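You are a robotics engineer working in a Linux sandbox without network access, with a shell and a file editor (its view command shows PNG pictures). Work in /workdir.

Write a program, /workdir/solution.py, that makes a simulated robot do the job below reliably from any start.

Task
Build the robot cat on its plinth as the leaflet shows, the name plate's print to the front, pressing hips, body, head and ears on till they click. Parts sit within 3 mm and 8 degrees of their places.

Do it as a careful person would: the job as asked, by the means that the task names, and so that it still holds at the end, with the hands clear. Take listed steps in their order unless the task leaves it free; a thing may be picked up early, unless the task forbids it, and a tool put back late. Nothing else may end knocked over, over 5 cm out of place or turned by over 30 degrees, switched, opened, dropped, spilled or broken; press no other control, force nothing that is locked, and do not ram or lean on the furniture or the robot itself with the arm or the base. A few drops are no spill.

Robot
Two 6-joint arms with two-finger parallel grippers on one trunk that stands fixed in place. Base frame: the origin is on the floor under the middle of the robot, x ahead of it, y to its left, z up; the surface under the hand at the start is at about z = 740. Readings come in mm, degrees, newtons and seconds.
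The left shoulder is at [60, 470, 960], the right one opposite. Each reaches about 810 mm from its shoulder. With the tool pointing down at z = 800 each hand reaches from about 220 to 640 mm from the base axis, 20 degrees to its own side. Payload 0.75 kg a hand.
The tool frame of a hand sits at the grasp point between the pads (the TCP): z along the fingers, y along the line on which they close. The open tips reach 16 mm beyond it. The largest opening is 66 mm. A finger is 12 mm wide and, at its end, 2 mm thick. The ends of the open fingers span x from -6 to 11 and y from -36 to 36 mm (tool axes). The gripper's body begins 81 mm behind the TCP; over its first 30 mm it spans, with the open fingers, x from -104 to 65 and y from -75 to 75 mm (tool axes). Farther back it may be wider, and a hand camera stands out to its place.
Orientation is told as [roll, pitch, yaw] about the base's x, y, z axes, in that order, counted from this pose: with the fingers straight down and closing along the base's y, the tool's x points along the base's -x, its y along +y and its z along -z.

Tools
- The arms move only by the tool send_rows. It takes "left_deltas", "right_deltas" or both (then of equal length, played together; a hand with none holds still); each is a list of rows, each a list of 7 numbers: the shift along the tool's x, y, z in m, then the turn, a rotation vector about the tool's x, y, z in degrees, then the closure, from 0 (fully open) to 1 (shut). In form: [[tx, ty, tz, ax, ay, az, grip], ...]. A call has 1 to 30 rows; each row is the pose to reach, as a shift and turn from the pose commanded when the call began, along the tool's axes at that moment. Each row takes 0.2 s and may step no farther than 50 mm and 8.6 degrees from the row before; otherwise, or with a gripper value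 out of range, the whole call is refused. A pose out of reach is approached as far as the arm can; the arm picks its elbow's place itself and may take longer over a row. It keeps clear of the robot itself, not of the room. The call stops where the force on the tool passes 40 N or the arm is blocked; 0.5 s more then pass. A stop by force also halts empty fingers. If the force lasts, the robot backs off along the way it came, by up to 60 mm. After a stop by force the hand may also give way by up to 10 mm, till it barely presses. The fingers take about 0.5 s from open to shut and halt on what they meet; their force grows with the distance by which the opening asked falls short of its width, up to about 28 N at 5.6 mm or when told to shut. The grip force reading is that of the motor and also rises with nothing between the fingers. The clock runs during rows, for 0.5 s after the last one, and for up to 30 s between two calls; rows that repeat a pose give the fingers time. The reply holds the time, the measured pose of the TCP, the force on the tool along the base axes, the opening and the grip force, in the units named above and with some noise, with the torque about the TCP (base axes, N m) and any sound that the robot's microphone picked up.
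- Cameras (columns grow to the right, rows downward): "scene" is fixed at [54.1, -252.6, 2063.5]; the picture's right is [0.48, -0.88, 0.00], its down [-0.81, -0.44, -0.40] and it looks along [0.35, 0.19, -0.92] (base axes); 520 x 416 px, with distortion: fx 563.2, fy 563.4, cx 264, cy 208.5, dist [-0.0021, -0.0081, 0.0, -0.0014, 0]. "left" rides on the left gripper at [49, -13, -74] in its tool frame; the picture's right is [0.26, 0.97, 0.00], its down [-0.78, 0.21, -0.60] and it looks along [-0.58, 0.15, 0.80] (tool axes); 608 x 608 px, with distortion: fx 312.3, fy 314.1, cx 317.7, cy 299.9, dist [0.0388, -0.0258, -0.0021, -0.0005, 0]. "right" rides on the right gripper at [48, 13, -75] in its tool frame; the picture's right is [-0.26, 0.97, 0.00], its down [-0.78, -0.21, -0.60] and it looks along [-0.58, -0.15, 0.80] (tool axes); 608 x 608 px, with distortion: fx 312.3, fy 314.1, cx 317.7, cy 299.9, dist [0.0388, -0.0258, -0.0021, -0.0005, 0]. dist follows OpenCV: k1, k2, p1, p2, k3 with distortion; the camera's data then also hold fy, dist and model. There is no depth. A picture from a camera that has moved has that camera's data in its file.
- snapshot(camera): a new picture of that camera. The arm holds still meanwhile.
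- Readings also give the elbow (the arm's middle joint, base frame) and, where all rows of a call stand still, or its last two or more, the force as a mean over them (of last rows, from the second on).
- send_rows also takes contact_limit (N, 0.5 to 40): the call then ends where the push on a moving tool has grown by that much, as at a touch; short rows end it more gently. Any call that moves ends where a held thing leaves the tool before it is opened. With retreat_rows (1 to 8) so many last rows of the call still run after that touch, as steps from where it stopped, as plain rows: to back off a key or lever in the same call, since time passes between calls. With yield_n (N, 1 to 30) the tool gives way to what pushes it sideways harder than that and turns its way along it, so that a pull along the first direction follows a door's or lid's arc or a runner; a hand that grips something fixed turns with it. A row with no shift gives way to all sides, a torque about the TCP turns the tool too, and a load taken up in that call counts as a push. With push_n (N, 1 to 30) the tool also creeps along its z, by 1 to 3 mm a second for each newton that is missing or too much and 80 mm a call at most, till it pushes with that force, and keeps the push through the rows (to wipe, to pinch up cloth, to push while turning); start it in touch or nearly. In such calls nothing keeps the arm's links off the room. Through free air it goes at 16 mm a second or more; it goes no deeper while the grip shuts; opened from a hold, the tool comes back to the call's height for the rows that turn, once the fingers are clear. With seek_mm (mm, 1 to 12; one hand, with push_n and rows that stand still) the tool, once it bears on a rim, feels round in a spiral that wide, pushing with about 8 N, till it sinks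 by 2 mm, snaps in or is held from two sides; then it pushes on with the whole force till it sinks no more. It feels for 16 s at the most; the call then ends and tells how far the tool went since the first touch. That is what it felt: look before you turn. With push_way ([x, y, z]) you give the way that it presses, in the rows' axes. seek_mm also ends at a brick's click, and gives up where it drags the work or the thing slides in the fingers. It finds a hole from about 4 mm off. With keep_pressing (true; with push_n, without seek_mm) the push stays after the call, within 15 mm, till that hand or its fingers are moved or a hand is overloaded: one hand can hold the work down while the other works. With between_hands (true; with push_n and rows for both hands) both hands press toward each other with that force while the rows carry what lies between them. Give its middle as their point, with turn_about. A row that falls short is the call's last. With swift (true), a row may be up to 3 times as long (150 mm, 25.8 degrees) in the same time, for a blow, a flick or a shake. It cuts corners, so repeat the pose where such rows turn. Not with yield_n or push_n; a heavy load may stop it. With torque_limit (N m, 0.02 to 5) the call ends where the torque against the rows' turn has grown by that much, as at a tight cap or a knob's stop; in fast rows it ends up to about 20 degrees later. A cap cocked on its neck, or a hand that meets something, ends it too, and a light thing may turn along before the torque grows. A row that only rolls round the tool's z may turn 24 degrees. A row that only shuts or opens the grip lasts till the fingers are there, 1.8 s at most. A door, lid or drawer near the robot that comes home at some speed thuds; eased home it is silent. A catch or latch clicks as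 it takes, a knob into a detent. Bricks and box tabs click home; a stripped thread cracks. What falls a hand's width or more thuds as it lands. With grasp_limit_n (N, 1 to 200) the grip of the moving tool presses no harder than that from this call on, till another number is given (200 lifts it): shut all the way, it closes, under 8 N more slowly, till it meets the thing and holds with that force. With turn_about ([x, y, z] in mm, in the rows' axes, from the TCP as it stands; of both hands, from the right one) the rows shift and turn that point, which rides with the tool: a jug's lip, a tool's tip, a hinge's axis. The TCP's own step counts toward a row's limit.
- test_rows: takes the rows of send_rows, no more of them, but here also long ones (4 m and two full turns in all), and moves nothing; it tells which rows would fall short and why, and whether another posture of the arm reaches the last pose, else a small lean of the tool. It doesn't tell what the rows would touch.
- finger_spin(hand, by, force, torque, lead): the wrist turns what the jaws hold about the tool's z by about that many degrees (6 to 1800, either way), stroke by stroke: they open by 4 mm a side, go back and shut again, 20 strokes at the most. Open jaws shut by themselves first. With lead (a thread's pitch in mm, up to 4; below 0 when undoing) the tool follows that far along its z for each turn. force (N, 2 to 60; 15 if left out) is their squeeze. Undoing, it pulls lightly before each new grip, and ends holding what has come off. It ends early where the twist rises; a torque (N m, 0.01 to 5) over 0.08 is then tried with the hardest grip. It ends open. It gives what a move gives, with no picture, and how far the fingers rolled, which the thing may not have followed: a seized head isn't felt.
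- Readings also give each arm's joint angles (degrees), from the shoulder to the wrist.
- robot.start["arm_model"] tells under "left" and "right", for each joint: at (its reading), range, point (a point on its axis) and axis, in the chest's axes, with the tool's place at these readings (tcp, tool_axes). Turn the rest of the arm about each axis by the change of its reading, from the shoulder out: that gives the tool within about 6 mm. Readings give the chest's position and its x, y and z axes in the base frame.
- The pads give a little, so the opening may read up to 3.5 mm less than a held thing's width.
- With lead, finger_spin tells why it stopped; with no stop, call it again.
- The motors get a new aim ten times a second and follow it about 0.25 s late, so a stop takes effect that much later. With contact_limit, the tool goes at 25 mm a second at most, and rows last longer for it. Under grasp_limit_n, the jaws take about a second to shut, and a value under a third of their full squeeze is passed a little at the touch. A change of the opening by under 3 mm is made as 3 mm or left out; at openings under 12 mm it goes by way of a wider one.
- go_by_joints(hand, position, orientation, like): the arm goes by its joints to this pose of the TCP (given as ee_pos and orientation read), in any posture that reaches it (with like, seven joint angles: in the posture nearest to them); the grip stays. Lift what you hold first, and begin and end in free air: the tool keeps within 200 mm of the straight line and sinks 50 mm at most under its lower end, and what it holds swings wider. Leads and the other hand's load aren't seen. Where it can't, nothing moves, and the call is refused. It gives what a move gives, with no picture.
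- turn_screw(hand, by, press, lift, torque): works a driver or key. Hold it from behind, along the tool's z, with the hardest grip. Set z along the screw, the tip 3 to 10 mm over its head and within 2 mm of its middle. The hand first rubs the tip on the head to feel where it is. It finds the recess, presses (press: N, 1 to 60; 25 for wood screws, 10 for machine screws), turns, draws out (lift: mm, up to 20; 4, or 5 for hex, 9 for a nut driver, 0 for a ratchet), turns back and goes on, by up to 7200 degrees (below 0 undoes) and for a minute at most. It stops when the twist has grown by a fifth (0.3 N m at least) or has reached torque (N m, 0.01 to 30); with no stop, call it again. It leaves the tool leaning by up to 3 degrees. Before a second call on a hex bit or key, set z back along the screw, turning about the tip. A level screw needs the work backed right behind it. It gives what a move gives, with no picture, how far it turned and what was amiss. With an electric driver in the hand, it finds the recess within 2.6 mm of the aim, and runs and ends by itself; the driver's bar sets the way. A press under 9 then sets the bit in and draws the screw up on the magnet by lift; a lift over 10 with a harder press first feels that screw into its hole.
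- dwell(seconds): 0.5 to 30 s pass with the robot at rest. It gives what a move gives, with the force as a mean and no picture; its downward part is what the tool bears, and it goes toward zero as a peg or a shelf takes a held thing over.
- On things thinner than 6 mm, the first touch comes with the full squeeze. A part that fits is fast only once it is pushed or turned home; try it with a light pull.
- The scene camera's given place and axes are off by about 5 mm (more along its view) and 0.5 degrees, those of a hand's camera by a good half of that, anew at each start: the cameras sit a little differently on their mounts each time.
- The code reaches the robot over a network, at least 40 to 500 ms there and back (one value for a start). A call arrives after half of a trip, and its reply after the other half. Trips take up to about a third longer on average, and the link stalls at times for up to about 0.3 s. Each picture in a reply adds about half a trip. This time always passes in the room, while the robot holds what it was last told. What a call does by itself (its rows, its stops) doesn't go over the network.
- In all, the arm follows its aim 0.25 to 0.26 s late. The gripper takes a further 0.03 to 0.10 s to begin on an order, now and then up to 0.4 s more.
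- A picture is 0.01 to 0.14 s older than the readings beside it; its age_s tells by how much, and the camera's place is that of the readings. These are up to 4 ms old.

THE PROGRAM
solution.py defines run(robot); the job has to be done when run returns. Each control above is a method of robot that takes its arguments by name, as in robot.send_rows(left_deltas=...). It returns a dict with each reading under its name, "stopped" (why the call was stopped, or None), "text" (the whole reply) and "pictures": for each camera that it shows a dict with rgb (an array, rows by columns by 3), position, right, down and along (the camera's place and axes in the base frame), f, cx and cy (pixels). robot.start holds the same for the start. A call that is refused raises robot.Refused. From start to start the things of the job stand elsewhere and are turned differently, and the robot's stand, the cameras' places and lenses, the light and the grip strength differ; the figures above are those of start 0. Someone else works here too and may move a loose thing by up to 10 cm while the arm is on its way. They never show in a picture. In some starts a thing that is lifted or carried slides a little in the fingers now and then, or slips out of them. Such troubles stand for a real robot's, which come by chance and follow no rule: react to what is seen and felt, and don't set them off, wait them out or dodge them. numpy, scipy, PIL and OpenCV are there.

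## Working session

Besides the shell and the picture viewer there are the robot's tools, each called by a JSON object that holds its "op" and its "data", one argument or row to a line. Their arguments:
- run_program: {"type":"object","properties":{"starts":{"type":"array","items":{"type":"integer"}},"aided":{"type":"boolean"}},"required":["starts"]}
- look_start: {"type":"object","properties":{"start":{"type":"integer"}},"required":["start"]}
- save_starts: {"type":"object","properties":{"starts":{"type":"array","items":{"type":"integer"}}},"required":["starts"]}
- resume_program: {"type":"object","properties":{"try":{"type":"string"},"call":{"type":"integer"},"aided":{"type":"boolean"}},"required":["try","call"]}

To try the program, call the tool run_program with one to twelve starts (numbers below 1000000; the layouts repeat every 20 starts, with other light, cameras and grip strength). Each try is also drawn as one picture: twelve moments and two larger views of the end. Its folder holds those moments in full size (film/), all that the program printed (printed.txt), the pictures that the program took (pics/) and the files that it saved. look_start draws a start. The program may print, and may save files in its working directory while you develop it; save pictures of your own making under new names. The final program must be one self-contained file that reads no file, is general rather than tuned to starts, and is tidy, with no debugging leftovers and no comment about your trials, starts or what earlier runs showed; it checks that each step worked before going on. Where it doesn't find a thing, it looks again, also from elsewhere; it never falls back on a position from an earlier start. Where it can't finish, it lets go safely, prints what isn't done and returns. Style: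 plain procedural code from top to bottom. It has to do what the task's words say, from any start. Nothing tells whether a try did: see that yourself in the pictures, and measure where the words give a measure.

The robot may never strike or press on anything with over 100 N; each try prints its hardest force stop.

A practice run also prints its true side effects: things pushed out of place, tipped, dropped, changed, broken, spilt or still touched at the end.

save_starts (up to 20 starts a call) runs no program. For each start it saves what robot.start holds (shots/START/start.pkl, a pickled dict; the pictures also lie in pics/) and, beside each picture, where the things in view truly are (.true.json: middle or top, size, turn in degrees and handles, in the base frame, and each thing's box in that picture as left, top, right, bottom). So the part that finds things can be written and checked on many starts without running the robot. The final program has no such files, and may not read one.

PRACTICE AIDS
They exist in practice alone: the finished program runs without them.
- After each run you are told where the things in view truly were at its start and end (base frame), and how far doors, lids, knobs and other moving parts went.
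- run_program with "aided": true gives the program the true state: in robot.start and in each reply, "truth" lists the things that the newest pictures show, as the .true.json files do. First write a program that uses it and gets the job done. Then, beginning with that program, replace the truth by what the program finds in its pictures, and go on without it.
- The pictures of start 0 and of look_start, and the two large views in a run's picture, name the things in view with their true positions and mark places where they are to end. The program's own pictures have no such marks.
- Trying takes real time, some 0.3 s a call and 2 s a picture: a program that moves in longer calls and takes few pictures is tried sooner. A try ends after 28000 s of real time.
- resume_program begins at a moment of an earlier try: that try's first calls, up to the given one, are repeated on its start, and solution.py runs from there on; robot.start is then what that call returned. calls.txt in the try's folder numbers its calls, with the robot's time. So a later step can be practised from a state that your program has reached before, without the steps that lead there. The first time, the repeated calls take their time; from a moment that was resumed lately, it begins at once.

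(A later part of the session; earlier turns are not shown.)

```bash
cd /workdir && cat src/e_vision.py src/f_robot.py src/g_paths.py
```

```text
# ---------------------------------------------------------------- fitting models to pictures

# Direction of each colour in the plane of log(R / G) and log(B / G), its spread and its least strength.
HUES = {RED: (-2, 20, 0.2), ORANGE: (-55, 17, 0.18), BRASS: (-77, 13, 0.2),
        GREEN: (-138, 16, 0.4), BLUE: (110, 24, 0.14)}
CONTRAST = np.array([[0.33, 0.34, 0.33], [1.1, -1.1, 0.0], [-0.4, -0.4, 0.8]], np.float32)


def likeness(rgb, colour):
    """How well pixels match a colour, from 0 to 1."""
    if colour in (PRINT, STEEL):
        return np.ones(rgb.shape[:-1], np.float32)
    g = rgb[..., 1] + 8
    a, b = np.log((rgb[..., 0] + 8) / g), np.log((rgb[..., 2] + 8) / g)
    if colour in HUES:
        hue, spread, least = HUES[colour]
        off = np.abs(wrap(np.degrees(np.arctan2(b, a)) - hue))
        return np.clip((spread - off) / 8 + 0.5, 0, 1) * np.clip((np.hypot(a, b) - least) / 0.12 + 0.5, 0, 1)
    plain = np.clip((0.17 - np.hypot(a - 0.01, b - (-0.03 if colour == WHITE else 0.04))) / 0.08 + 0.5, 0, 1)
    low, high = {WHITE: (75, 400), GREY: (55, 400), DARK: (-50, 190)}[colour]
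    return plain * np.clip(np.minimum(g - low, high - g) / 30 + 0.5, 0, 1)


def project(view, points):
    """Pixels of points that are given in the camera's frame."""
    z = np.maximum(points[..., 2], 1.0)
    x, y = points[..., 0] / z, points[..., 1] / z
    k1, k2, p1, p2 = view["dist"][:4]
    r = np.minimum(x * x + y * y, 2.0)
    grow = 1 + k1 * r + k2 * r * r + 2 * p1 * np.clip(y, -2, 2) + 2 * p2 * np.clip(x, -2, 2)
    return np.stack([(x * grow + p2 * r) * view["f"] + view["cx"], (y * grow + p1 * r) * view["fy"] + view["cy"]], -1)


def sample(image, pixels):
    at = np.clip(pixels + 0.5, 0, np.array(image.shape[1::-1]) - 1).astype(int)
    return image[at[..., 1], at[..., 0]]


def edge_points(model, eye, spacing):
    """Points along the outline and the creases of a model as an eye in its frame sees them."""
    a, b = model["points"][model["ends"].T]
    front, back = (((eye - a) * model[side]).sum(1) for side in ("one", "other"))
    rim = (front > 0) != (back > 0)
    away = np.linalg.norm((a + b) / 2 - eye, axis=1)
    shown = rim | (model["sharp"] & (np.minimum(front, back) > 0.12 * away))
    length = np.linalg.norm(np.cross(b - a, a - eye), axis=1) / away ** 2 * shown
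    total = np.cumsum(length)
    at = np.arange(spacing / 2, total[-1], spacing)
    k = np.searchsorted(total, at)
    points = b[k] + (a[k] - b[k]) * ((total[k] - at) / length[k])[:, None]
    out = unit(np.cross(b[k] - a[k], points - eye))
    out *= np.where((out * (model["one"][k] + model["other"][k])).sum(1) < 0, -1.0, 1.0)[:, None]
    return dict(points=points, out=out, colour=np.where(rim[k], model["colour"][k], PRINT),
                owner=model["owner"][k], edge=k)


def crossings(model, eye, points):
    """For each solid of a model: the sight lines that meet it, and at what share of their length."""
    rays = points - eye
    ways = unit(rays)
    for owner, solid in enumerate(model["solids"]):
        to = solid["middle"] - eye
        near = np.nonzero(to @ to - (ways @ to) ** 2 < solid["radius"] ** 2)[0]
        if len(near):
            planes = solid["planes"]
            rate = rays[near] @ planes[:, :3].T + 1e-9
            share = (-0.3 - planes[:, 3] - planes[:, :3] @ eye) / rate
            enter = np.where(rate < 0, share, 0.0).max(1)
            met = enter < np.where(rate > 0, share, np.inf).min(1)
            yield owner, near[met], enter[met]


def visible_edges(view, camera, items, poses, spacing):
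    """The edge points of the measured items that no item hides."""
    eye, found = camera[:3, 3], []
    for number, (item, T) in enumerate(zip(items, poses)):
        if item["weight"]:
            e = edge_points(item["model"], apply(inverse(T), eye), spacing / view["f"])
            found.append(dict(e, points=apply(T, e["points"]), out=e["out"] @ T[:3, :3].T,
                              item=np.full(len(e["owner"]), number)))
    e = {key: np.concatenate([f[key] for f in found]) for key in found[0]}
    seen = apply(inverse(camera), e["points"])
    keep = (seen[:, 2] > 15) & sample(view["clear"], project(view, seen))
    e = {key: value[keep] for key, value in e.items()}
    keep, e["backed"] = np.ones(len(e["item"]), bool), np.zeros(len(e["item"]), bool)
    for number, (item, T) in enumerate(zip(items, poses)):
        V = inverse(T)
        for owner, met, share in crossings(item["model"], apply(V, eye), apply(V, e["points"])):
            foreign = (e["item"][met] != number) | (e["owner"][met] != owner)
            keep[met[foreign & (share < 1)]] = False
            e["backed"][met[foreign & (e["colour"][met] == item["model"]["solids"][owner]["colour"])]] = True
    return {key: value[keep] for key, value in e.items()}


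def find_edges(view, camera, e, reach):
    """Adds to edge points where the picture has edges across them, and how good those are."""
    V = inverse(camera)
    seen = apply(V, e["points"])
    pixels = project(view, seen)
    slope = np.stack([project(view, seen + 0.1 * V[:3, k]) - pixels for k in range(3)], -1) / 0.1
    along = unit(np.einsum("nij,nj->ni", slope, np.cross(e["out"], e["points"] - camera[:3, 3])))
    across = along[:, ::-1] * [1, -1]
    across *= np.sign(np.einsum("ni,nij,nj->n", across, slope, e["out"]) + 1e-9)[:, None]
    steps = np.arange(-reach - 3, reach + 4)
    line = pixels[:, None] + steps[:, None] * across[:, None]
    rgb = sum(cv2.remap(view["image"], (line + side * along[:, None]).astype(np.float32), None, cv2.INTER_LINEAR,
                        borderMode=cv2.BORDER_REPLICATE).astype(np.float32) for side in (-1.5, 0, 1.5)) / 3
    change = np.linalg.norm((rgb[:, 3:-1] - rgb[:, 1:-3]) @ CONTRAST.T, axis=2)
    before, here, after = change[:, :-2], change[:, 1:-1], change[:, 2:]
    strength = (here / (0.07 * rgb[:, 3:-3].mean(2) + 4)) ** 2
    good = np.where((here > before) & (here >= after), strength / (1 + strength), 0.0)
    for colour in set(e["colour"]) - {PRINT, STEEL}:
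        k = e["colour"] == colour
        like = likeness(rgb[k], colour)
        good[k] *= (0.25 + 0.75 * like[:, :-6]) * (1 - 0.75 * like[:, 6:] * ~e["backed"][k, None])
    good[(e["colour"] == PRINT) | (e["colour"] == STEEL) | e["backed"]] *= 0.6
    where = steps[3:-3] + np.clip((after - before) / np.maximum(4 * here - 2 * before - 2 * after, 1e-3), -0.5, 0.5)
    best = np.argsort(-good, axis=1)[:, :5]
    e.update(pixels=pixels, across=across, pull=np.einsum("ni,nij->nj", across, slope),
             where=np.take_along_axis(where, best, 1), good=np.take_along_axis(good, best, 1))


def freedom(pivot, spread):
    """A rigid motion about a pivot: the usual sizes of its shifts and turns, or a matrix of such motions."""
    spread = np.asarray(spread, float)
    return np.array(pivot, float), np.diag(spread)[:, spread > 0] if spread.ndim == 1 else spread


def moved(thing, columns, x):
    T = thing["pose"]
    for name, (pivot, basis) in thing["free"].items():
        T = motion(basis @ x[columns[name]], pivot) @ T
    return T


def measure(views, items, columns, x, reach, spacing):
    """Edge findings in all views, with the pixels that they move by for each unknown."""
    poses, found = [moved(item, columns, x) for item in items], []
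    for number, view in enumerate(views):
        camera = moved(view, columns, x)
        e = visible_edges(view, camera, items, poses, spacing)
        if not len(e["item"]):
            continue
        find_edges(view, camera, e, reach)
        rate = np.zeros((len(e["item"]), len(x)), np.float32)
        movers = [(item, e["item"] == k, 1) for k, item in enumerate(items) if item["weight"]]
        for thing, rows, sign in movers + [(view, e["item"] >= 0, -1)]:
            for name, (pivot, basis) in thing["free"].items():
                lever, pull = e["points"][rows] - pivot - (basis @ x[columns[name]])[:3], e["pull"][rows]
                rate[rows, columns[name]] += sign * np.c_[pull, np.radians(np.cross(lever, pull))] @ basis
        found.append(dict(e, rate=rate, view=np.full(len(rate), number),
                          weight=np.array([item["weight"] for item in items])[e["item"]] * spacing / 12))
    return {key: np.concatenate([f[key] for f in found]) for key in found[0]} if found else None


def best_start(e, x, reach):
    """Among many likely changes of the unknowns, the one that puts the most points near edges."""
    bins = np.arange(-reach - 4, reach + 5)
    near = (e["good"][:, :, None] * np.exp(-(e["where"][:, :, None] - bins) ** 2 / 10)).max(1) * e["weight"][:, None]
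    draws = np.random.default_rng(0).normal(size=(3, 300, len(x)))
    draws[:, 0] = 0
    best = np.zeros(len(x))
    for size, draw in zip((0.9, 0.5, 0.25), draws):
        tries = best + size * draw
        at = np.clip(e["rate"] @ tries.T - bins[0] + 0.5, 0, len(bins) - 1).astype(int)
        best = tries[np.argmax(np.take_along_axis(near, at, 1).sum(0) - 0.1 * ((x + tries) ** 2).sum(1))]
    return best


def fit(views, items, reach=12):
    """Moves items and cameras within their freedoms till the models' edges lie on those in the views.

    Freedoms of the same name move together. Items of weight 0 only hide others.
    """
    sizes = {name: basis.shape[1] for thing in views + items for name, (_, basis) in thing["free"].items()}
    columns = {name: slice(end - sizes[name], end) for name, end in zip(sizes, np.cumsum(list(sizes.values())))}
    x = np.zeros(sum(sizes.values()))
    sure = np.eye(len(x))
    count, support = np.zeros((2, len(views), len(items)))
    rounds = [(reach, 6.0, (3.0, 2.5, 2.0, 2.0)), (7, 4.0, (2.5, 2.0, 1.5, 1.2)), (4, 3.0, (1.2, 1.0, 0.8, 0.8))]
    for number, (width, spacing, blurs) in enumerate(rounds if reach > 7 else rounds[1:]):
        e = measure(views, items, columns, x, width, spacing)
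        if e is None:
            break
        change = best_start(e, x, width) if width > 7 and len(x) < 20 else np.zeros(len(x))
        for blur in blurs:
            miss = e["where"] - (e["rate"] @ change)[:, None]
            vote = e["good"] * np.exp(-miss ** 2 / (2 * blur ** 2))
            trust = e["weight"] / (vote.sum(1) + 0.12) / (0.6 * blur) ** 2
            sure = (e["rate"].T * (trust * vote.sum(1))) @ e["rate"] + np.eye(len(x))
            change += np.linalg.solve(sure, e["rate"].T @ (trust * (vote * miss).sum(1)) - x - change)
        x = x + change
        hit = ((np.abs(e["where"] - (e["rate"] @ change)[:, None]) < 1.3) * e["good"]).max(1) > 0.15
        count[:], support[:] = 0, 0
        np.add.at(count, (e["view"], e["item"]), 1)
        np.add.at(support, (e["view"], e["item"]), hit)
    return dict(poses=[moved(item, columns, x) for item in items], count=count, support=support,
                cameras=[moved(view, columns, x) for view in views], sure=sure,
                x={name: x[where] for name, where in columns.items()})


# ---------------------------------------------------------------- driving the soft joints

JOINT_LOW = np.array([-60.0, -80.0, 24.0, -165.0, 10.0, -165.0])
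JOINT_HIGH = np.array([110.0, 65.0, 160.0, 165.0, 120.0, 165.0])
STIFFNESS = np.array([1.5, 3.0, 3.0, 1.5, 1.5, 0.5])
# Link, mass in kg and centre of the arm's heavy pieces.
MASSES = [(1, 0.8, (20, 0, 200)), (2, 0.75, (0, 0, 180)), (4, 0.12, (0, 0, 45)), (6, 0.62, (-15, 0, -100))]
# By how much each joint misses its command: through friction, for each N m of weight, and always.
# These are first guesses with their spreads; every free move improves them.
LAG = np.array([[0.17, 0, 0], [1.12, 0.2, 0], [0.43, 0.11, 0], [0.17, 0.7, 0], [0.26, 0.2, 0], [0.2, 0.3, 0]])
LAG_SPREAD = np.array([[0.06, 0, 0.03], [0.2, 0.06, 0.3], [0.12, 0.06, 0.3], [0.06, 0.3, 0.1], [0.08, 0.2, 0.15],
                       [0.08, 0.2, 0.05]])


def tool_reading(reply, hand):
    roll, pitch, yaw = reply[hand + "_orientation"]
    return shift(*reply[hand + "_ee_pos"]) @ turn(2, yaw) @ turn(1, pitch) @ turn(0, roll) @ turn(1, 180)


def camera_reading(picture):
    T = frame(picture["right"], picture["down"], picture["along"], picture["position"])
    u, _, v = np.linalg.svd(T[:3, :3])
    T[:3, :3] = u @ v
    return T


def new_arm(start, hand):
    """An arm's state. Its errors are those of its six joints, of its base and of its camera's mount."""
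    tool = tool_reading(start, hand)
    q = joints_for(hand, tool)
    return dict(hand=hand, q=q, command=q, known=False, grip=0.0, gap=start[hand + "_finger_gap"], part=None, hold=None,
                errors=np.zeros(18), mount=inverse(tool) @ camera_reading(start["pictures"][hand]),
                lag=LAG.copy(), lag_doubt=np.array([np.diag(spread ** 2) for spread in LAG_SPREAD]))


def base_of(arm):
    return motion(arm["errors"][6:12], SHOULDER[arm["hand"]])


def tool_at(arm, q):
    return base_of(arm) @ links(arm["hand"], q + arm["errors"][:6])[-1]


def tool_of(arm):
    return tool_at(arm, arm["q"])


def eye_of(arm):
    return motion(arm["errors"][12:], arm["mount"][:3, 3]) @ arm["mount"]


def joints_to(arm, T):
    """The joint readings at which the tool truly has these poses."""
    return joints_for(arm["hand"], inverse(base_of(arm)) @ T) - arm["errors"][:6]


def in_range(q):
    return ((q > JOINT_LOW) & (q < JOINT_HIGH)).all(-1)


def torques(hand, q, loads):
    """Joint torques in N m from loads (link, point in its frame, force)."""
    frames, s = np.array(links(hand, q)), -SIDE[hand]
    axes = frames[np.arange(6), :3, [2, 1, 1, 2, 1, 2]] * np.array([s, 1, 1, s, 1, s])[:, None]
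    return sum((np.cross(apply(frames[link], point) - frames[:6, :3, 3], force) * axes).sum(1) * (np.arange(6) <= link)
               for link, point, force in loads) / 1000


def lag_terms(arm, q, way):
    weight = torques(arm["hand"], q, [(link, centre, -9.81 * mass * UP) for link, mass, centre in MASSES])
    return np.c_[-way, weight, np.ones(6)]


def command_for(arm, q, way, push=(0, 0, 0)):
    """The command that brings joints moving this way to q, with the finger pads pushing so."""
    give = torques(arm["hand"], q, [(6, PAD, np.array(push, float))]) / STIFFNESS
    return q - (lag_terms(arm, q, way) * arm["lag"]).sum(1) + give


def learn_lag(arm, way):
    """Improves the lag of the joints that have just moved freely."""
    for j, terms in enumerate(lag_terms(arm, arm["q"], way)):
        if abs(way[j]) == 1:
            doubt = arm["lag_doubt"][j]
            gain = doubt @ terms / (terms @ doubt @ terms + 0.14 ** 2)
            arm["lag"][j] += gain * np.clip(arm["q"][j] - arm["command"][j] - terms @ arm["lag"][j], -0.6, 0.6)
            doubt += np.diag(LAG_SPREAD[j] ** 2) / 300 - np.outer(gain, terms @ doubt)


def take_reading(arm, tool):
    q = joints_for(arm["hand"], tool)
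    if np.isfinite(q).all():
        arm["q"] = q
    if arm["part"]:
        arm["part"]["pose"] = tool_of(arm) @ arm["hold"]


def take_reply(job, reply):
    for hand, arm in job["arms"].items():
        arm.update(q=np.delete(reply[hand + "_joint angles"], 2), gap=reply[hand + "_finger_gap"])
        take_reading(arm, tool_reading(reply, hand))
    job["clicked"] |= "snap" in reply["text"] or "click" in reply["text"]


def fix_command(job, arm):
    """Rows count from the commanded pose, which is unknown at first and after a stop: sets it outright."""
    command = command_for(arm, arm["q"], np.zeros(6))
    T = links(arm["hand"], command)[-1] @ turn(1, 180)
    angles = np.degrees([np.arctan2(T[2, 1], T[2, 2]), -np.arcsin(T[2, 0]), np.arctan2(T[1, 0], T[0, 0])])
    take_reply(job, job["robot"].go_by_joints(hand=arm["hand"], position=T[:3, 3].tolist(), orientation=angles.tolist(),
                                              like=np.insert(arm["q"], 2, 0.0).tolist()))
    arm.update(command=command, known=True)


def send(job, arm, commands):
    """Plays joint commands, one a row unless they lie too far apart."""
    hand, rows = arm["hand"], []
    for a, b in zip([arm["command"]] + commands, commands):
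        step = step_to(links(hand, a)[-1], links(hand, b)[-1])
        count = 1 + int(max(np.linalg.norm(step[:3]) / 46, np.linalg.norm(step[3:]) / 7.5))
        rows += list(np.linspace(a, b, count + 1)[1:])
    for first in range(0, len(rows), 22):
        back = inverse(links(hand, arm["command"])[-1])
        steps = [step_to(np.eye(4), back @ links(hand, q)[-1]) for q in rows[first:first + 22]]
        deltas = [np.r_[step[:3] / 1000, step[3:], arm["grip"]].tolist() for step in steps]
        reply = job["robot"].send_rows(**{hand + "_deltas": deltas})
        arm["command"] = rows[first + len(steps) - 1]
        take_reply(job, reply)
        if reply["stopped"] or "out of reach" in reply["text"]:
            arm.update(command=command_for(arm, arm["q"], np.zeros(6)), known=False)
            raise RuntimeError(f"the {hand} arm was stopped: {reply['stopped'] or 'out of reach'}")


def follow(job, arm, path, push=None):
    """Takes the joints along a path, leading each by its friction. A push grows along it; without one the way is free."""
    last, way, commands = arm["q"], np.zeros(6), []
    for share, q in zip(np.linspace(0, 1, len(path) + 1)[1:], path):
        if not np.isfinite(q).all():
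            raise RuntimeError(f"the {arm['hand']} arm cannot reach that far")
        new_way = np.clip(way + (q - last) / 0.2, -1, 1)
        if abs(new_way[1] - way[1]) > 0.8:
            commands.append(command_for(arm, last, new_way))
        commands.append(command_for(arm, q, new_way, np.zeros(3) if push is None else share * push))
        last, way = q, new_way
    far = np.abs(path[-1] - arm["q"]) > 0.5
    send(job, arm, commands)
    if push is None:
        learn_lag(arm, way * far)


def straight(arm, start, end, pace):
    """The joint path of a straight move, at so many mm a row."""
    step = step_to(start, end)
    count = 1 + int(max(np.linalg.norm(step[:3]), 5 * np.linalg.norm(step[3:])) / pace)
    return [joints_to(arm, motion(step * share, start[:3, 3]) @ start) for share in np.linspace(0, 1, count + 1)[1:]]


def move(job, arm, goal, pace=12.0, push=None):
    follow(job, arm, straight(arm, tool_of(arm), goal, pace), push)


def settle(job, arm, goal, within):
    """Moves to a pose in free air, and corrects till the readings are that near to it."""
    for _ in range(5):
        miss = step_to(tool_of(arm), goal)
        if np.linalg.norm(miss * [1, 1, 0.5, 0.7, 0.7, 0.7]) < within:
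            break
        move(job, arm, goal)


def set_gap(job, arm, gap):
    """Opens or shuts the fingers, with the arm at ease."""
    arm["grip"] = float(np.clip(1 - gap / WIDEST, 0, 1))
    send(job, arm, [command_for(arm, arm["q"], np.zeros(6))] * 3)


# ---------------------------------------------------------------- keeping clear of things

# The table, the robot's own stand, and the far edge of the work area, where the leaflet leans.
ROOM = [box(np.eye(4), (0, -1500, 0), (1500, 1500, TABLE)), box(np.eye(4), (-300, -700, 700), (215, 700, 835)),
        box(shift(755, 0, TABLE) @ turn(1, 23), (0, -170, 0), (300, 430, 330))]


def boxes_of(model, pose):
    return [box(pose, solid["points"].min(0), solid["points"].max(0)) for solid in model["solids"]]


def arm_boxes(arm):
    frames = [base_of(arm) @ T for T in links(arm["hand"], arm["q"] + arm["errors"][:6])]
    return ([box(frames[1], (-40, -50, -40), (95, 50, 335)), box(frames[2], (-40, -50, -30), (40, 50, 320)),
             box(frames[6], (-25, -60, -81), (28, 60, 16))] + [box(frames[6], *ends) for ends in HOUSING])


def obstacles(job, without=()):
    parts = [part for part in job["parts"] if part["pose"] is not None and not any(part is other for other in without)]
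    return ROOM + [b for part in parts for b in boxes_of(part["model"], part["pose"])]


def room_at(points, needs, boxes, most=40.0):
    """For each set of points, how far it stays from the boxes, up to a limit."""
    room = np.full(len(points), most)
    middles = points.mean(1)
    reach = np.linalg.norm(points - middles[:, None], axis=2).max(1) + np.max(needs)
    for into, half in boxes:
        near = np.linalg.norm(np.maximum(np.abs(apply(into, middles)) - half, 0), axis=1) < reach + room
        if near.any():
            x, y, z = np.abs(into[:3, :3] @ points[near].reshape(-1, 3).T + into[:3, 3:]) - half[:, None]
            apart = np.sqrt(sum(np.maximum(d, 0) ** 2 for d in (x, y, z))) + np.minimum(np.maximum(np.maximum(x, y), z), 0)
            room[near] = np.minimum(room[near], (apart.reshape(near.sum(), -1) - needs).min(1))
    return room


def placed(poses, points):
    """Points (one set, or one for each pose) as they lie at each of these poses."""
    return points @ poses[:, :3, :3].transpose(0, 2, 1) + poses[:, None, :3, 3]


def room_along(arm, path, boxes):
    """How far the forearm, the gripper and what it holds stay from the boxes along a path."""
    points, needs = PROBES + PROBE_WAYS * arm["gap"], PROBE_ROOM
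    if arm["part"]:
        load = apply(arm["hold"], arm["part"]["model"]["dots"][::3])
        points, needs = np.vstack([points, load]), np.r_[needs, np.zeros(len(load))]
    frames = base_of(arm) @ np.array([links(arm["hand"], q + arm["errors"][:6]) for q in path])
    forearm = np.outer(np.arange(0, 300, 30), UP)
    return np.minimum(room_at(placed(frames[:, 6], points), needs, boxes), room_at(placed(frames[:, 2], forearm), 50, boxes))


def raised(arm, T, up, inward=0.0):
    """The joints for a pose lifted so far, and drawn toward the shoulder at least as far as the reach demands."""
    wrist = apply(T, [0, 0, -HAND_LENGTH]) + UP * up - apply(base_of(arm), SHOULDER[arm["hand"]])
    out = np.hypot(*wrist[:2])
    inward = max(inward, out - np.sqrt(max(590.0 ** 2 - wrist[2] ** 2, 0)))
    return joints_to(arm, shift(*(-wrist[:2] / out * inward), up) @ T)


def swing(arm, a, b):
    """The joint path from one posture to another, in rows at full pace."""
    marks = [tool_at(arm, q) for q in np.linspace(a, b, 5)]
    steps = np.array([step_to(u, v) for u, v in zip(marks, marks[1:])])
    rows = 4 * max(np.linalg.norm(steps[:, :3], axis=1).max() / 36, np.linalg.norm(steps[:, 3:], axis=1).max() / 7)
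    return list(np.linspace(a, b, int(rows) + 2)[1:])


def travel(job, arm, goal, margin=22.0):
    """Goes to a pose by the lowest way that keeps clear of everything."""
    if not arm["known"]:
        fix_command(job, arm)
    boxes = obstacles(job, [arm["part"]]) + arm_boxes(job["arms"][OTHER[arm["hand"]]])
    start, end = tool_of(arm), joints_to(arm, goal)
    if not in_range(end):
        raise RuntimeError(f"the {arm['hand']} arm cannot reach that far")
    detours = []
    for q, T in ((arm["q"], start), (end, goal)):
        least = min(margin, room_along(arm, [q], boxes)[0] - 3)
        vias = [(up + inward, inward, raised(arm, T, up, inward)) for up in (25, 60, 110, 170, 240) for inward in (0, 80, 160)]
        detours.append([(0, q, least)] + [(cost, via, margin) for cost, inward, via in vias if in_range(via)
                                          and room_along(arm, np.linspace(q, via, 2 + cost // 25), boxes).min()
                                          >= (least if inward else min(least, 2))])
    for first, second in sorted(itertools.product(*detours), key=lambda pair: pair[0][0] + pair[1][0]):
        between = np.linspace(first[1], second[1], 2 * len(swing(arm, first[1], second[1])) + 1)
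        grown = 3.0 * np.arange(len(between))
        if (room_along(arm, between, boxes) >= np.minimum(margin, np.minimum(first[2] + grown, second[2] + grown[::-1]))).all():
            stops = [arm["q"]] + [via[1] for via in (first, second) if via[0]] + [end]
            path = [q for a, b in zip(stops, stops[1:]) for q in swing(arm, a, b)]
            before = path[-2] if len(path) > 1 else arm["q"]
            return follow(job, arm, path[:-1] + [0.3 * before + 0.7 * end, end])
    raise RuntimeError(f"the {arm['hand']} arm finds no free way")


def pointing(position, azimuth, tilt, roll=0.0):
    """The tool pose whose fingers lean from straight down toward an azimuth."""
    return shift(*position) @ turn(2, azimuth) @ turn(1, 180 - tilt) @ turn(2, roll)


def park(job, arm):
    """Takes an arm out of the other's way and out of the scene camera's view of the work."""
    side = SIDE[arm["hand"]]
    goal = pointing((170, side * 220, 1020), -side * 66, 0)
    if np.linalg.norm(step_to(tool_of(arm), goal)) > 25:
        travel(job, arm, goal)
```

```bash
cd /workdir && cat src/h_finding.py src/i_plan.py
```

```text
# ---------------------------------------------------------------- finding the parts

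WORK_AREA = np.stack(np.meshgrid(np.arange(220.0, 830, 4), np.arange(-600.0, 500, 4), indexing="ij"), -1)
BEFORE_LEAFLET = (WORK_AREA[..., 0] < 750) | (WORK_AREA[..., 1] < -220)


def cover(mask, view, camera, points, grow):
    """Strikes the picture of a convex solid out of a mask."""
    seen = apply(inverse(camera), points)
    if seen[:, 2].min() > 0:
        outline = cv2.convexHull(np.clip(project(view, seen), -5000, 5000).round().astype(np.int32))
        cv2.fillConvexPoly(mask.view(np.uint8), outline, 0)
        cv2.polylines(mask.view(np.uint8), [outline], True, 0, 2 * grow + 1)


def clear_of_robot(job, view):
    """The pixels of a view that the robot does not hide."""
    clear = np.pad(np.ones(np.array(view["image"].shape[:2]) - 10, bool), 5)
    for hand, arm in job["arms"].items():
        if hand == view["name"]:
            clear[-30:] = False
            for side, k in itertools.product((-1, 1), range(3)):
                cover(clear, view, eye_of(arm), finger_points(FINGER[k:k + 2], side, view["gap"]), 4 + 4 * k)
        elif view["name"] == "scene":
            for into, half in arm_boxes(arm):
                cover(clear, view, view["pose"], apply(inverse(into), SIGNS * half), 1)
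    return clear


def take_view(job, name):
    time.sleep(0.2)
    picture = job["robot"].snapshot(camera=name)["pictures"][name]
    view = dict(name=name, image=cv2.GaussianBlur(np.asarray(picture["rgb"], np.uint8), (0, 0), 0.6), free={}, maps={},
                f=picture["f"], fy=picture["fy"], cx=picture["cx"] - 0.5, cy=picture["cy"] - 0.3, dist=picture["dist"])
    if name == "scene":
        view["pose"] = job["scene"]
    else:
        arm = job["arms"][name]
        take_reading(arm, camera_reading(picture) @ inverse(arm["mount"]))
        view.update(q=arm["q"], gap=arm["gap"], pose=tool_of(arm) @ eye_of(arm))
    view["clear"] = clear_of_robot(job, view)
    return view


def colour_map(view, colour):
    if colour not in view["maps"]:
        view["maps"][colour] = (255 * likeness(view["image"].astype(np.float32), colour)).astype(np.uint8)
    return view["maps"][colour] / np.float32(255)


def evidence(view, colour, others):
    """For each pixel, how much it speaks for a thing of this colour; nothing where other parts or the robot show."""
    clear = view["clear"].copy()
    for part in others:
        for solid in part["model"]["solids"]:
            if solid["colour"] != DARK or colour not in HUES:
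                cover(clear, view, view["pose"], apply(part["pose"], solid["points"]), 1)
    return (colour_map(view, colour) - 0.4) * clear


def seeds(model, views, maps, height):
    """The places over the table at which the views agree on the model's colour, best first."""
    grid = np.dstack([WORK_AREA, np.full(WORK_AREA.shape[:2], height)])
    votes = np.array([sample(shows, project(view, apply(inverse(view["pose"]), grid))) for view, shows in zip(views, maps)])
    size = np.ptp(model["dots"][:, :2], axis=0).min()
    heat = cv2.GaussianBlur(votes.sum(0) / ((votes != 0).sum(0) + 0.3), (0, 0), size / 16)
    peaks = (heat == cv2.dilate(heat, np.ones((7, 7)))) & (heat > 0.03) & BEFORE_LEAFLET
    return WORK_AREA[peaks][np.argsort(-heat[peaks])]


def colour_score(model, poses, views, maps):
    """For each pose, the area of the model that has its colour in the views less that which has not, and all seen."""
    dots, facing = placed(poses, model["dots"]), model["facing"] @ poses[:, :3, :3].transpose(0, 2, 1)
    score, seen = np.zeros((2, len(poses)))
    for view, shows in zip(views, maps):
        area = np.maximum(facing @ unit(view["pose"][:3, 3] - dots[0, 0]), 0)
        value = sample(shows, project(view, apply(inverse(view["pose"]), dots).astype(np.float32)))
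        score += (area * value).sum(1) / 0.6
        seen += (area * (value != 0)).sum(1)
    return score, seen


def views_of(views, point, most):
    """The numbers of the views that show a point best."""
    around = point + 14 * SIGNS
    worth = [sample(view["clear"], project(view, apply(inverse(view["pose"]), around))).mean() ** 2
             * view["f"] / np.linalg.norm(point - view["pose"][:3, 3]) for view in views]
    return [k for k in np.argsort(worth)[::-1][:most] if worth[k] > 0.05]


def guesses(model, lies, seed, views, maps):
    """Every way to lie and every heading near a seed, each shifted to its best place, with the scores."""
    poses = np.array([shift(*seed, 0) @ turn(2, yaw) @ lie for lie in lies for yaw in range(0, 360, 20)])
    for stride in (8.0, 4.0, 2.0):
        moves = np.array([shift(x * stride, y * stride, 0) for x in (-1, 0, 1) for y in (-1, 0, 1)])
        scores = np.array([colour_score(model, step @ poses, views, maps)[0] for step in moves])
        poses = moves[scores.argmax(0)] @ poses
        order = np.argsort(-scores.max(0))[:max(len(poses) // 2, 8)]
        poses, scores = poses[order], scores.max(0)[order]
    return poses, scores


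def item_of(part, name=None, spread=(), pose=None):
    """A part as the fit takes it: free to move by a spread under a name, or else only hiding others."""
    pose = part["pose"] if pose is None else pose
    free = {name: freedom(apply(pose, part["model"]["middle"]), spread)} if name is not None else {}
    return dict(model=part["model"], pose=pose, free=free, weight=float(name is not None))


def neighbours(job, part, point, within=220.0):
    return [other for other in job["parts"] if other is not part and other["pose"] is not None
            and np.linalg.norm(other["pose"][:3, 3] - point) < within]


def fit_part(job, part, pose, views, spread, reach=10):
    """The fitted pose of one part, the share of its edge points that the views confirm, and their number."""
    items = [item_of(part, "part", spread, pose)] + [item_of(other) for other in neighbours(job, part, pose[:3, 3])]
    result = fit(views, items, reach)
    count = result["count"].sum()
    return result["poses"][0], result["support"].sum() / max(count, 1), count


def find(job, part, views, lies):
    """Searches the views for a part, wherever it is on the table, and tells whether it was found."""
    model, found = part["model"], []
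    maps = [evidence(view, model["paint"], neighbours(job, part, np.zeros(3), np.inf)) for view in views]
    height = np.mean([apply(lie, model["middle"])[2] for lie in lies])
    for seed in seeds(model, views, maps, height)[:8]:
        chosen = views_of(views, np.r_[seed, height], 5)
        near, shows = [views[k] for k in chosen], [maps[k] for k in chosen]
        poses, scores = guesses(model, lies, seed, near, shows)
        whole = len(near) * np.abs(model["facing"]).sum() / 4
        found.append((scores[0] / (colour_score(model, poses[:1], near, shows)[1][0] + 0.1 * whole + 1), poses, near, shows))
    best = (0.0, None)
    for _, poses, near, shows in sorted(found, key=lambda entry: -entry[0])[:3]:
        fits = [fit_part(job, part, pose, near, (3, 3, 0, 0, 0, 10)) for pose in poses[:4]]
        pose = max(fits, key=lambda f: (f[1] - 0.45) * f[2])[0]
        middle = apply(pose, model["solids"][0]["middle"])
        fits.append(fit_part(job, part, motion([0, 0, 0, 0, 0, 180], middle) @ pose, near, (2, 2, 0, 0, 0, 4), 7))
        pose, share, count = max(fits, key=lambda f: (f[1] - 0.45) * f[2])
        score, seen = colour_score(model, pose[None], near, shows)
        merit = share * count / (count + 5) * max(score[0], 0) / (seen[0] + 1)
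        DEBUG("  cand", part["kind"], pose[:2, 3], round(heading(pose[:, 0])), np.array([_, share, count, score[0] / (seen[0] + 1), merit]))
        if merit > best[0]:
            best = merit, pose
    part["pose"] = best[1] if best[0] > 0.3 else None
    return part["pose"] is not None


# ---------------------------------------------------------------- the first survey

# Usual sizes of an arm's errors: joints, base, camera mount (once the fingers have been seen).
ERROR_SPREAD = np.array([2.5] * 6 + [6, 6, 4, 0.5, 0.5, 0.01] + [0.3, 0.3, 0.3, 0.1, 0.1, 0.1])
# The survey's views: ahead of and aside from the middle of the kit, swing, tilt and roll of the tool.
SURVEY = [(-120, -30, 0, 10, 0), (-110, 140, 0, 0, 60), (-70, 260, 0, 5, 20), (40, 280, 35, 30, 10),
          (110, 230, 0, 20, 90), (120, 170, 0, 42, 0), (10, 160, -40, 30, 10), (10, 0, 10, 40, -60)]


def see_fingers(arm, views):
    """Finds how the hand's camera sits from where it sees the finger tips."""
    fingers = []
    for side in (-1, 1):
        model = make_model([(DARK, finger_points(FINGER[:2], side, views[0]["gap"]))])
        model["sharp"][:] = False
        fingers.append(dict(model=model, pose=np.eye(4), free={}, weight=1 / len(views)))
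    tips = np.zeros_like(views[0]["clear"])
    tips[5:400, 5:-5] = True
    spread = np.array([3, 3, 3, 0.2, 0.2, 0.2])
    free = {"mount": freedom(arm["mount"][:3, 3], spread)}
    result = fit([dict(view, pose=arm["mount"], clear=tips, free=free) for view in views], fingers, 25)
    arm["errors"][12:] = result["x"]["mount"] * spread
    DEBUG("fingers", arm["errors"][12:], result["support"].sum() / result["count"].sum())


def pose_views(job, views, spread):
    """Poses the hands' views by their arms' errors, and lets them follow changes of those errors."""
    for view in views:
        arm = job["arms"][view["name"]]
        variants = [arm] + [dict(arm, errors=arm["errors"] + change) for change in np.diag(spread) / 100]
        cameras = [tool_at(variant, view["q"]) @ eye_of(variant) for variant in variants]
        basis = np.array([step_to(cameras[0], camera) for camera in cameras[1:]]).T * 100
        view.update(pose=cameras[0], free={view["name"]: freedom(cameras[0][:3, 3], basis)})


def match_colours(job, arm, views):
    """Finds the arm's errors roughly: those that put the parts onto their colours in all its views."""
    rng = np.random.default_rng(0)
    parts = [part for part in job["parts"] if part["pose"] is not None]
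    colours = sorted({part["model"]["paint"] for part in parts})
    dots = np.vstack([apply(part["pose"], rng.choice(part["model"]["dots"], 12)) for part in parts])
    layer = np.repeat([colours.index(part["model"]["paint"]) for part in parts], 12)
    aparts = []
    for view in views:
        blobs = [cv2.medianBlur(((colour_map(view, colour) < 0.5) | ~view["clear"]).astype(np.uint8), 5) for colour in colours]
        apart = np.minimum([cv2.distanceTransform(blob, cv2.DIST_L2, 3) for blob in blobs], 254).astype(np.uint8)
        apart[:, ~view["clear"]] = 255
        aparts.append(apart)
    shape = np.eye(9)
    for blur in (30, 22, 16, 11, 8, 6, 4, 3, 3):
        pose_views(job, views, ERROR_SPREAD)
        tries = rng.multivariate_normal(np.zeros(9), shape, 1500).astype(np.float32)
        worth, score = np.r_[np.exp(-np.arange(255.0) / blur), 0.6], -0.5 * (tries ** 2).sum(1)
        for view, apart in zip(views, aparts):
            pivot, basis = view["free"][view["name"]]
            pixels = np.array([project(view, apply(inverse(motion(step, pivot) @ view["pose"]), dots))
                               for step in [np.zeros(6)] + list(basis.T[:9] / 10)], np.float32)
            at = np.clip(pixels[0] + np.tensordot(tries, 10 * (pixels[1:] - pixels[0]), 1) + 0.5, 0, apart.shape[1] - 1)
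            score = score + worth[apart[layer, at[..., 1].astype(int), at[..., 0].astype(int)]].sum(1)
        best = tries[np.argsort(-score)[:60]]
        arm["errors"][:9] += best.mean(0) * ERROR_SPREAD[:9]
        shape = 1.3 * np.cov(best.T) + 1e-4 * np.eye(9)
    DEBUG("colours", arm["errors"][:9])


def adjust(job, views, scene, parts, reach):
    """Fits both arms' errors, the scene camera and the parts' places to all views at once."""
    pose_views(job, views, ERROR_SPREAD)
    scene["free"] = {"scene": freedom(scene["pose"][:3, 3], (8, 8, 12, 0.5, 0.5, 0.5))}
    items = [item_of(part, number, (4, 4, 0, 0, 0, 6)) for number, part in enumerate(parts)]
    result = fit(views + [scene], items, reach)
    for hand, arm in job["arms"].items():
        arm["errors"] += result["x"][hand] * ERROR_SPREAD
    common = np.mean([arm["errors"][6:8] for arm in job["arms"].values()], 0)
    for arm in job["arms"].values():
        arm["errors"][6:8] -= common
    for part, pose in zip(parts, result["poses"]):
        part["pose"] = shift(*-common, 0) @ pose
    job["scene"] = scene["pose"] = shift(*-common, 0) @ result["cameras"][-1]
    pose_views(job, views, ERROR_SPREAD)
    for view in views + [scene]:
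        view["free"] = {}
    shares = result["support"].sum(1) / np.maximum(result["count"].sum(1), 1)
    DEBUG("adjust", shares)
    return min(np.median([share for share, view in zip(shares, views) if view["name"] == hand]) for hand in HANDS)


def viewpoint(arm, target, swing_by, tilt, roll, distance):
    """A tool pose from which the camera sees a target, leaning more than asked where the reach demands it."""
    side = SIDE[arm["hand"]]
    azimuth = heading(target - SHOULDER[arm["hand"]])
    for more in range(0, 50, 5):
        T = pointing(target, azimuth + side * swing_by * (1 - more / 50), min(tilt + more, 55), side * roll)
        T = T @ shift(25, 0, -distance / np.sqrt(-T[2, 2]))
        q = joints_to(arm, T)
        if in_range(q) and q[2] > 32:
            return T
    return None


def look_round(job, arm, middle):
    """Pictures of the arm's side of the table, in postures as different as can be."""
    views = []
    for ahead, aside, swing_by, tilt, roll in SURVEY:
        target = np.array([middle[0] + ahead, middle[1] + SIDE[arm["hand"]] * aside, TABLE + 20])
        goal = viewpoint(arm, target, swing_by, tilt, roll, 175)
        if goal is not None:
            travel(job, arm, goal, 38)
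            views.append(take_view(job, arm["hand"]))
    park(job, arm)
    return views


def find_all(job, views, colours):
    for part in job["parts"]:
        part["pose"] = None
    for part in job["parts"]:
        if part["model"]["paint"] in colours:
            find(job, part, views, RESTS[part["kind"]][:1])
    return [part for part in job["parts"] if part["pose"] is not None]


def survey(job):
    """Finds all parts, and from them what is amiss in the arms' readings."""
    for arm in job["arms"].values():
        park(job, arm)
    scene, views = take_view(job, "scene"), []
    parts = find_all(job, [scene], [DARK, *HUES])
    middle = np.mean([part["pose"][:2, 3] for part in parts], 0)
    for arm in job["arms"].values():
        own = look_round(job, arm, middle)
        see_fingers(arm, own[:4])
        for view in own:
            view["clear"] = clear_of_robot(job, view)
        match_colours(job, arm, own)
        views += own
    for reach in (16, 10):
        adjust(job, views, scene, parts, reach)
    parts = find_all(job, views + [scene], [DARK, WHITE, GREY, *HUES])
    for reach in (7, 7):
        share = adjust(job, views, scene, parts, reach)
    return views + [scene]


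# ---------------------------------------------------------------- choosing grasps

SPARE = 11.0
LIFT = 50.0
REGRASP_COST = 5.0


def grasp_table(holds):
    """All tool poses, in a part's frame, that pinch it at these holds, with their widths and costs."""
    rows = []
    for (point, line, width, cost), flip, angle in itertools.product(holds, (90, -90), range(0, 360, 10)):
        rows.append((shift(*point) @ square_to(line) @ turn(2, angle) @ turn(0, flip) @ shift(*-PAD), width, cost))
    return [np.array(column, float) for column in zip(*rows)]


GRASPS = {kind: grasp_table(holds) for kind, holds in HOLDS.items()}


def backed_off(tools, distance):
    """Tool poses moved up by a distance, within the plane of their fingers' faces."""
    y, above = tools[..., :3, 1], tools.copy()
    above[..., :3, 3] += unit(UP - y * y[..., 2:]) * distance
    return above


def grasp_costs(arm, part, table, pose, rise, boxes):
    """How awkward each grasp is for an arm with the part at a pose; infinite where it is out of reach or in the way."""
    grasps, widths, own = table
    tools, costs = pose @ grasps, np.full(len(own), np.inf)
    low, high = joints_to(arm, tools), joints_to(arm, backed_off(tools, rise))
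    k = np.nonzero(in_range(low) & in_range(high) & (tools[:, 2, 2] < -0.3) & (np.abs(tools[:, 2, 1]) < 0.7))[0]
    boxes, room = boxes + boxes_of(part["model"], pose), np.full(len(own), np.inf)
    for height in (0, 12, 30, 50, 76):
        if len(k):
            probes = PROBES + PROBE_WAYS * np.minimum(widths[k] + SPARE, WIDEST)[:, None, None]
            room[k] = np.minimum(room[k], room_at(placed(backed_off(tools[k], height), probes), PROBE_ROOM, boxes, 6.0))
            k = k[room[k] > 1]
    tilt = np.degrees(np.arccos(np.clip(-tools[k, 2, 2], -1, 1)))
    stretch, straight_wrist = np.maximum([42, 28] - np.minimum(low[k], high[k])[:, [2, 4]], 0).T
    costs[k] = (own[k] + (tilt / 30) ** 2 + (6 - room[k]) ** 2 / 12 + (stretch / 12) ** 2 + (straight_wrist / 12) ** 2
                + (low[k, 5] / 130) ** 2)
    return costs


def cost_table(job, part, table, poses, rise, boxes):
    """The costs of all grasps of both arms, a row for each pose."""
    costs = [grasp_costs(arm, part, table, pose, rise, boxes) for pose in poses for arm in job["arms"].values()]
    return np.reshape(costs, (len(poses), 2 * len(table[0])))


def grasp_of(job, table, column):
    hand, k = divmod(column, len(table[0]))
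    return dict(arm=job["arms"][HANDS[hand]], grasp=table[0][k], width=table[1][k])


def alike(part, pose):
    """The poses in which a part is just the same as in this one."""
    if part["kind"] != "leg":
        return [pose]
    return [pose @ flip @ turn(2, yaw) for flip in (np.eye(4), shift(0, 0, 26) @ turn(0, 180)) for yaw in range(0, 360, 15)]


def spare_poses(job, part, lies):
    """Poses for a part at clear places near it: two places that are handy for each arm, and one that both reach."""
    grid = WORK_AREA[::4, ::4].reshape(-1, 2)
    points = np.c_[grid, np.full(len(grid), TABLE + 8)][:, None]
    size = np.linalg.norm(part["model"]["points"] - part["model"]["middle"], axis=1).max()
    room = room_at(points, size, obstacles(job, [part])[1:] + job["reserved"], 60.0)
    reaches = [np.linalg.norm(grid - SHOULDER[hand][:2], axis=1) for hand in HANDS]
    spots = []
    for reach in reaches + reaches + [np.maximum(*reaches) - 60]:
        cost = (60 - room) / 12 + np.linalg.norm(grid - part["pose"][:2, 3], axis=1) / 100 + ((reach - 440) / 90) ** 2
        cost[(room < 12) | (reach > 600)] = np.inf
        for spot in spots:
            cost[np.linalg.norm(grid - spot, axis=1) < 60] = np.inf
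        if np.isfinite(cost.min()):
            spots.append(grid[cost.argmin()])
    return [shift(*spot, 0) @ turn(2, yaw) @ lie for spot in spots for lie in lies for yaw in range(0, 360, 30)]


def plan_carry(job, part, goals, rise):
    """The first carry on the best way to take a part to one of the goals, by way of the table if need be."""
    table, boxes = GRASPS[part["kind"]], obstacles(job, [part])
    starts, ends = alike(part, part["pose"]), list(goals)
    taking, leaving = cost_table(job, part, table, starts, LIFT, boxes), 2 * cost_table(job, part, table, ends, rise, boxes)
    if not (np.isfinite(taking).any() and np.isfinite(leaving).any()):
        return dict(cost=np.inf)
    if (taking.min(0) + leaving.min(0)).min() > taking.min() + leaving.min() + REGRASP_COST:
        lies = RESTS[part["kind"]][:1 if max(pose[2, 2] for pose in starts) > 0.95 else None]
        stops = spare_poses(job, part, lies)
        between, direct = cost_table(job, part, table, stops, LIFT, boxes), leaving
        for _ in range(4):
            onward = (between + leaving.min(0)).min(1, keepdims=True) + REGRASP_COST
            leaving = np.vstack([direct, between + onward])
        ends += stops
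    totals = taking.min(0) + leaving.min(0)
    best = totals.argmin()
    end = leaving[:, best].argmin()
    return dict(grasp_of(job, table, best), cost=totals[best], start=starts[taking[:, best].argmin()], end=ends[end],
                final=end < len(goals))


def pinches(part):
    """Grasps of each piece of a part from all round. It may turn in them, so they serve only to pull it."""
    holds = []
    for solid, yaw in itertools.product(part["model"]["solids"], range(0, 180, 15)):
        line = turn(2, yaw)[:3, 0] @ part["pose"][:3, :3]
        width = np.ptp(solid["points"] @ line)
        aside = np.linalg.norm(part["pose"][:2, :3] @ (solid["middle"] - part["model"]["middle"]))
        if width < WIDEST - 7 and solid["colour"] == part["model"]["paint"]:
            holds.append((solid["middle"] + 2 * part["pose"][2, :3], line, width, aside / 10))
    return grasp_table(holds)


def plan_pull(job, part):
    """How to slide a part that is too far off for a good grasp toward an arm, or None."""
    table, boxes, start = pinches(part), obstacles(job, [part]), part["pose"]
    costs = cost_table(job, part, table, [start], LIFT, boxes)[0]
    for column in [k for k in np.argsort(costs)[:12] if np.isfinite(costs[k])]:
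        pull = grasp_of(job, table, column)
        home = SHOULDER[pull["arm"]["hand"]] - start[:3, 3]
        points = np.vstack([part["model"]["dots"], apply(pull["grasp"], PROBES + PROBE_WAYS * (pull["width"] + SPARE))])
        ways = sorted(itertools.product((70, 50, 30), range(-60, 61, 15)), key=lambda w: -w[0] * np.cos(np.radians(w[1])))
        for length, aside in ways if np.hypot(*home[:2]) > 560 else []:
            poses = np.array([shift(*turn(2, heading(home) + aside)[:3, 0] * far) @ start for far in range(10, length + 1, 10)])
            if room_at(placed(poses, points), 0, boxes[1:]).min() > 6 and in_range(joints_to(pull["arm"], poses @ pull["grasp"])).all():
                return dict(pull, start=start, end=poses[-1])
    return None
```

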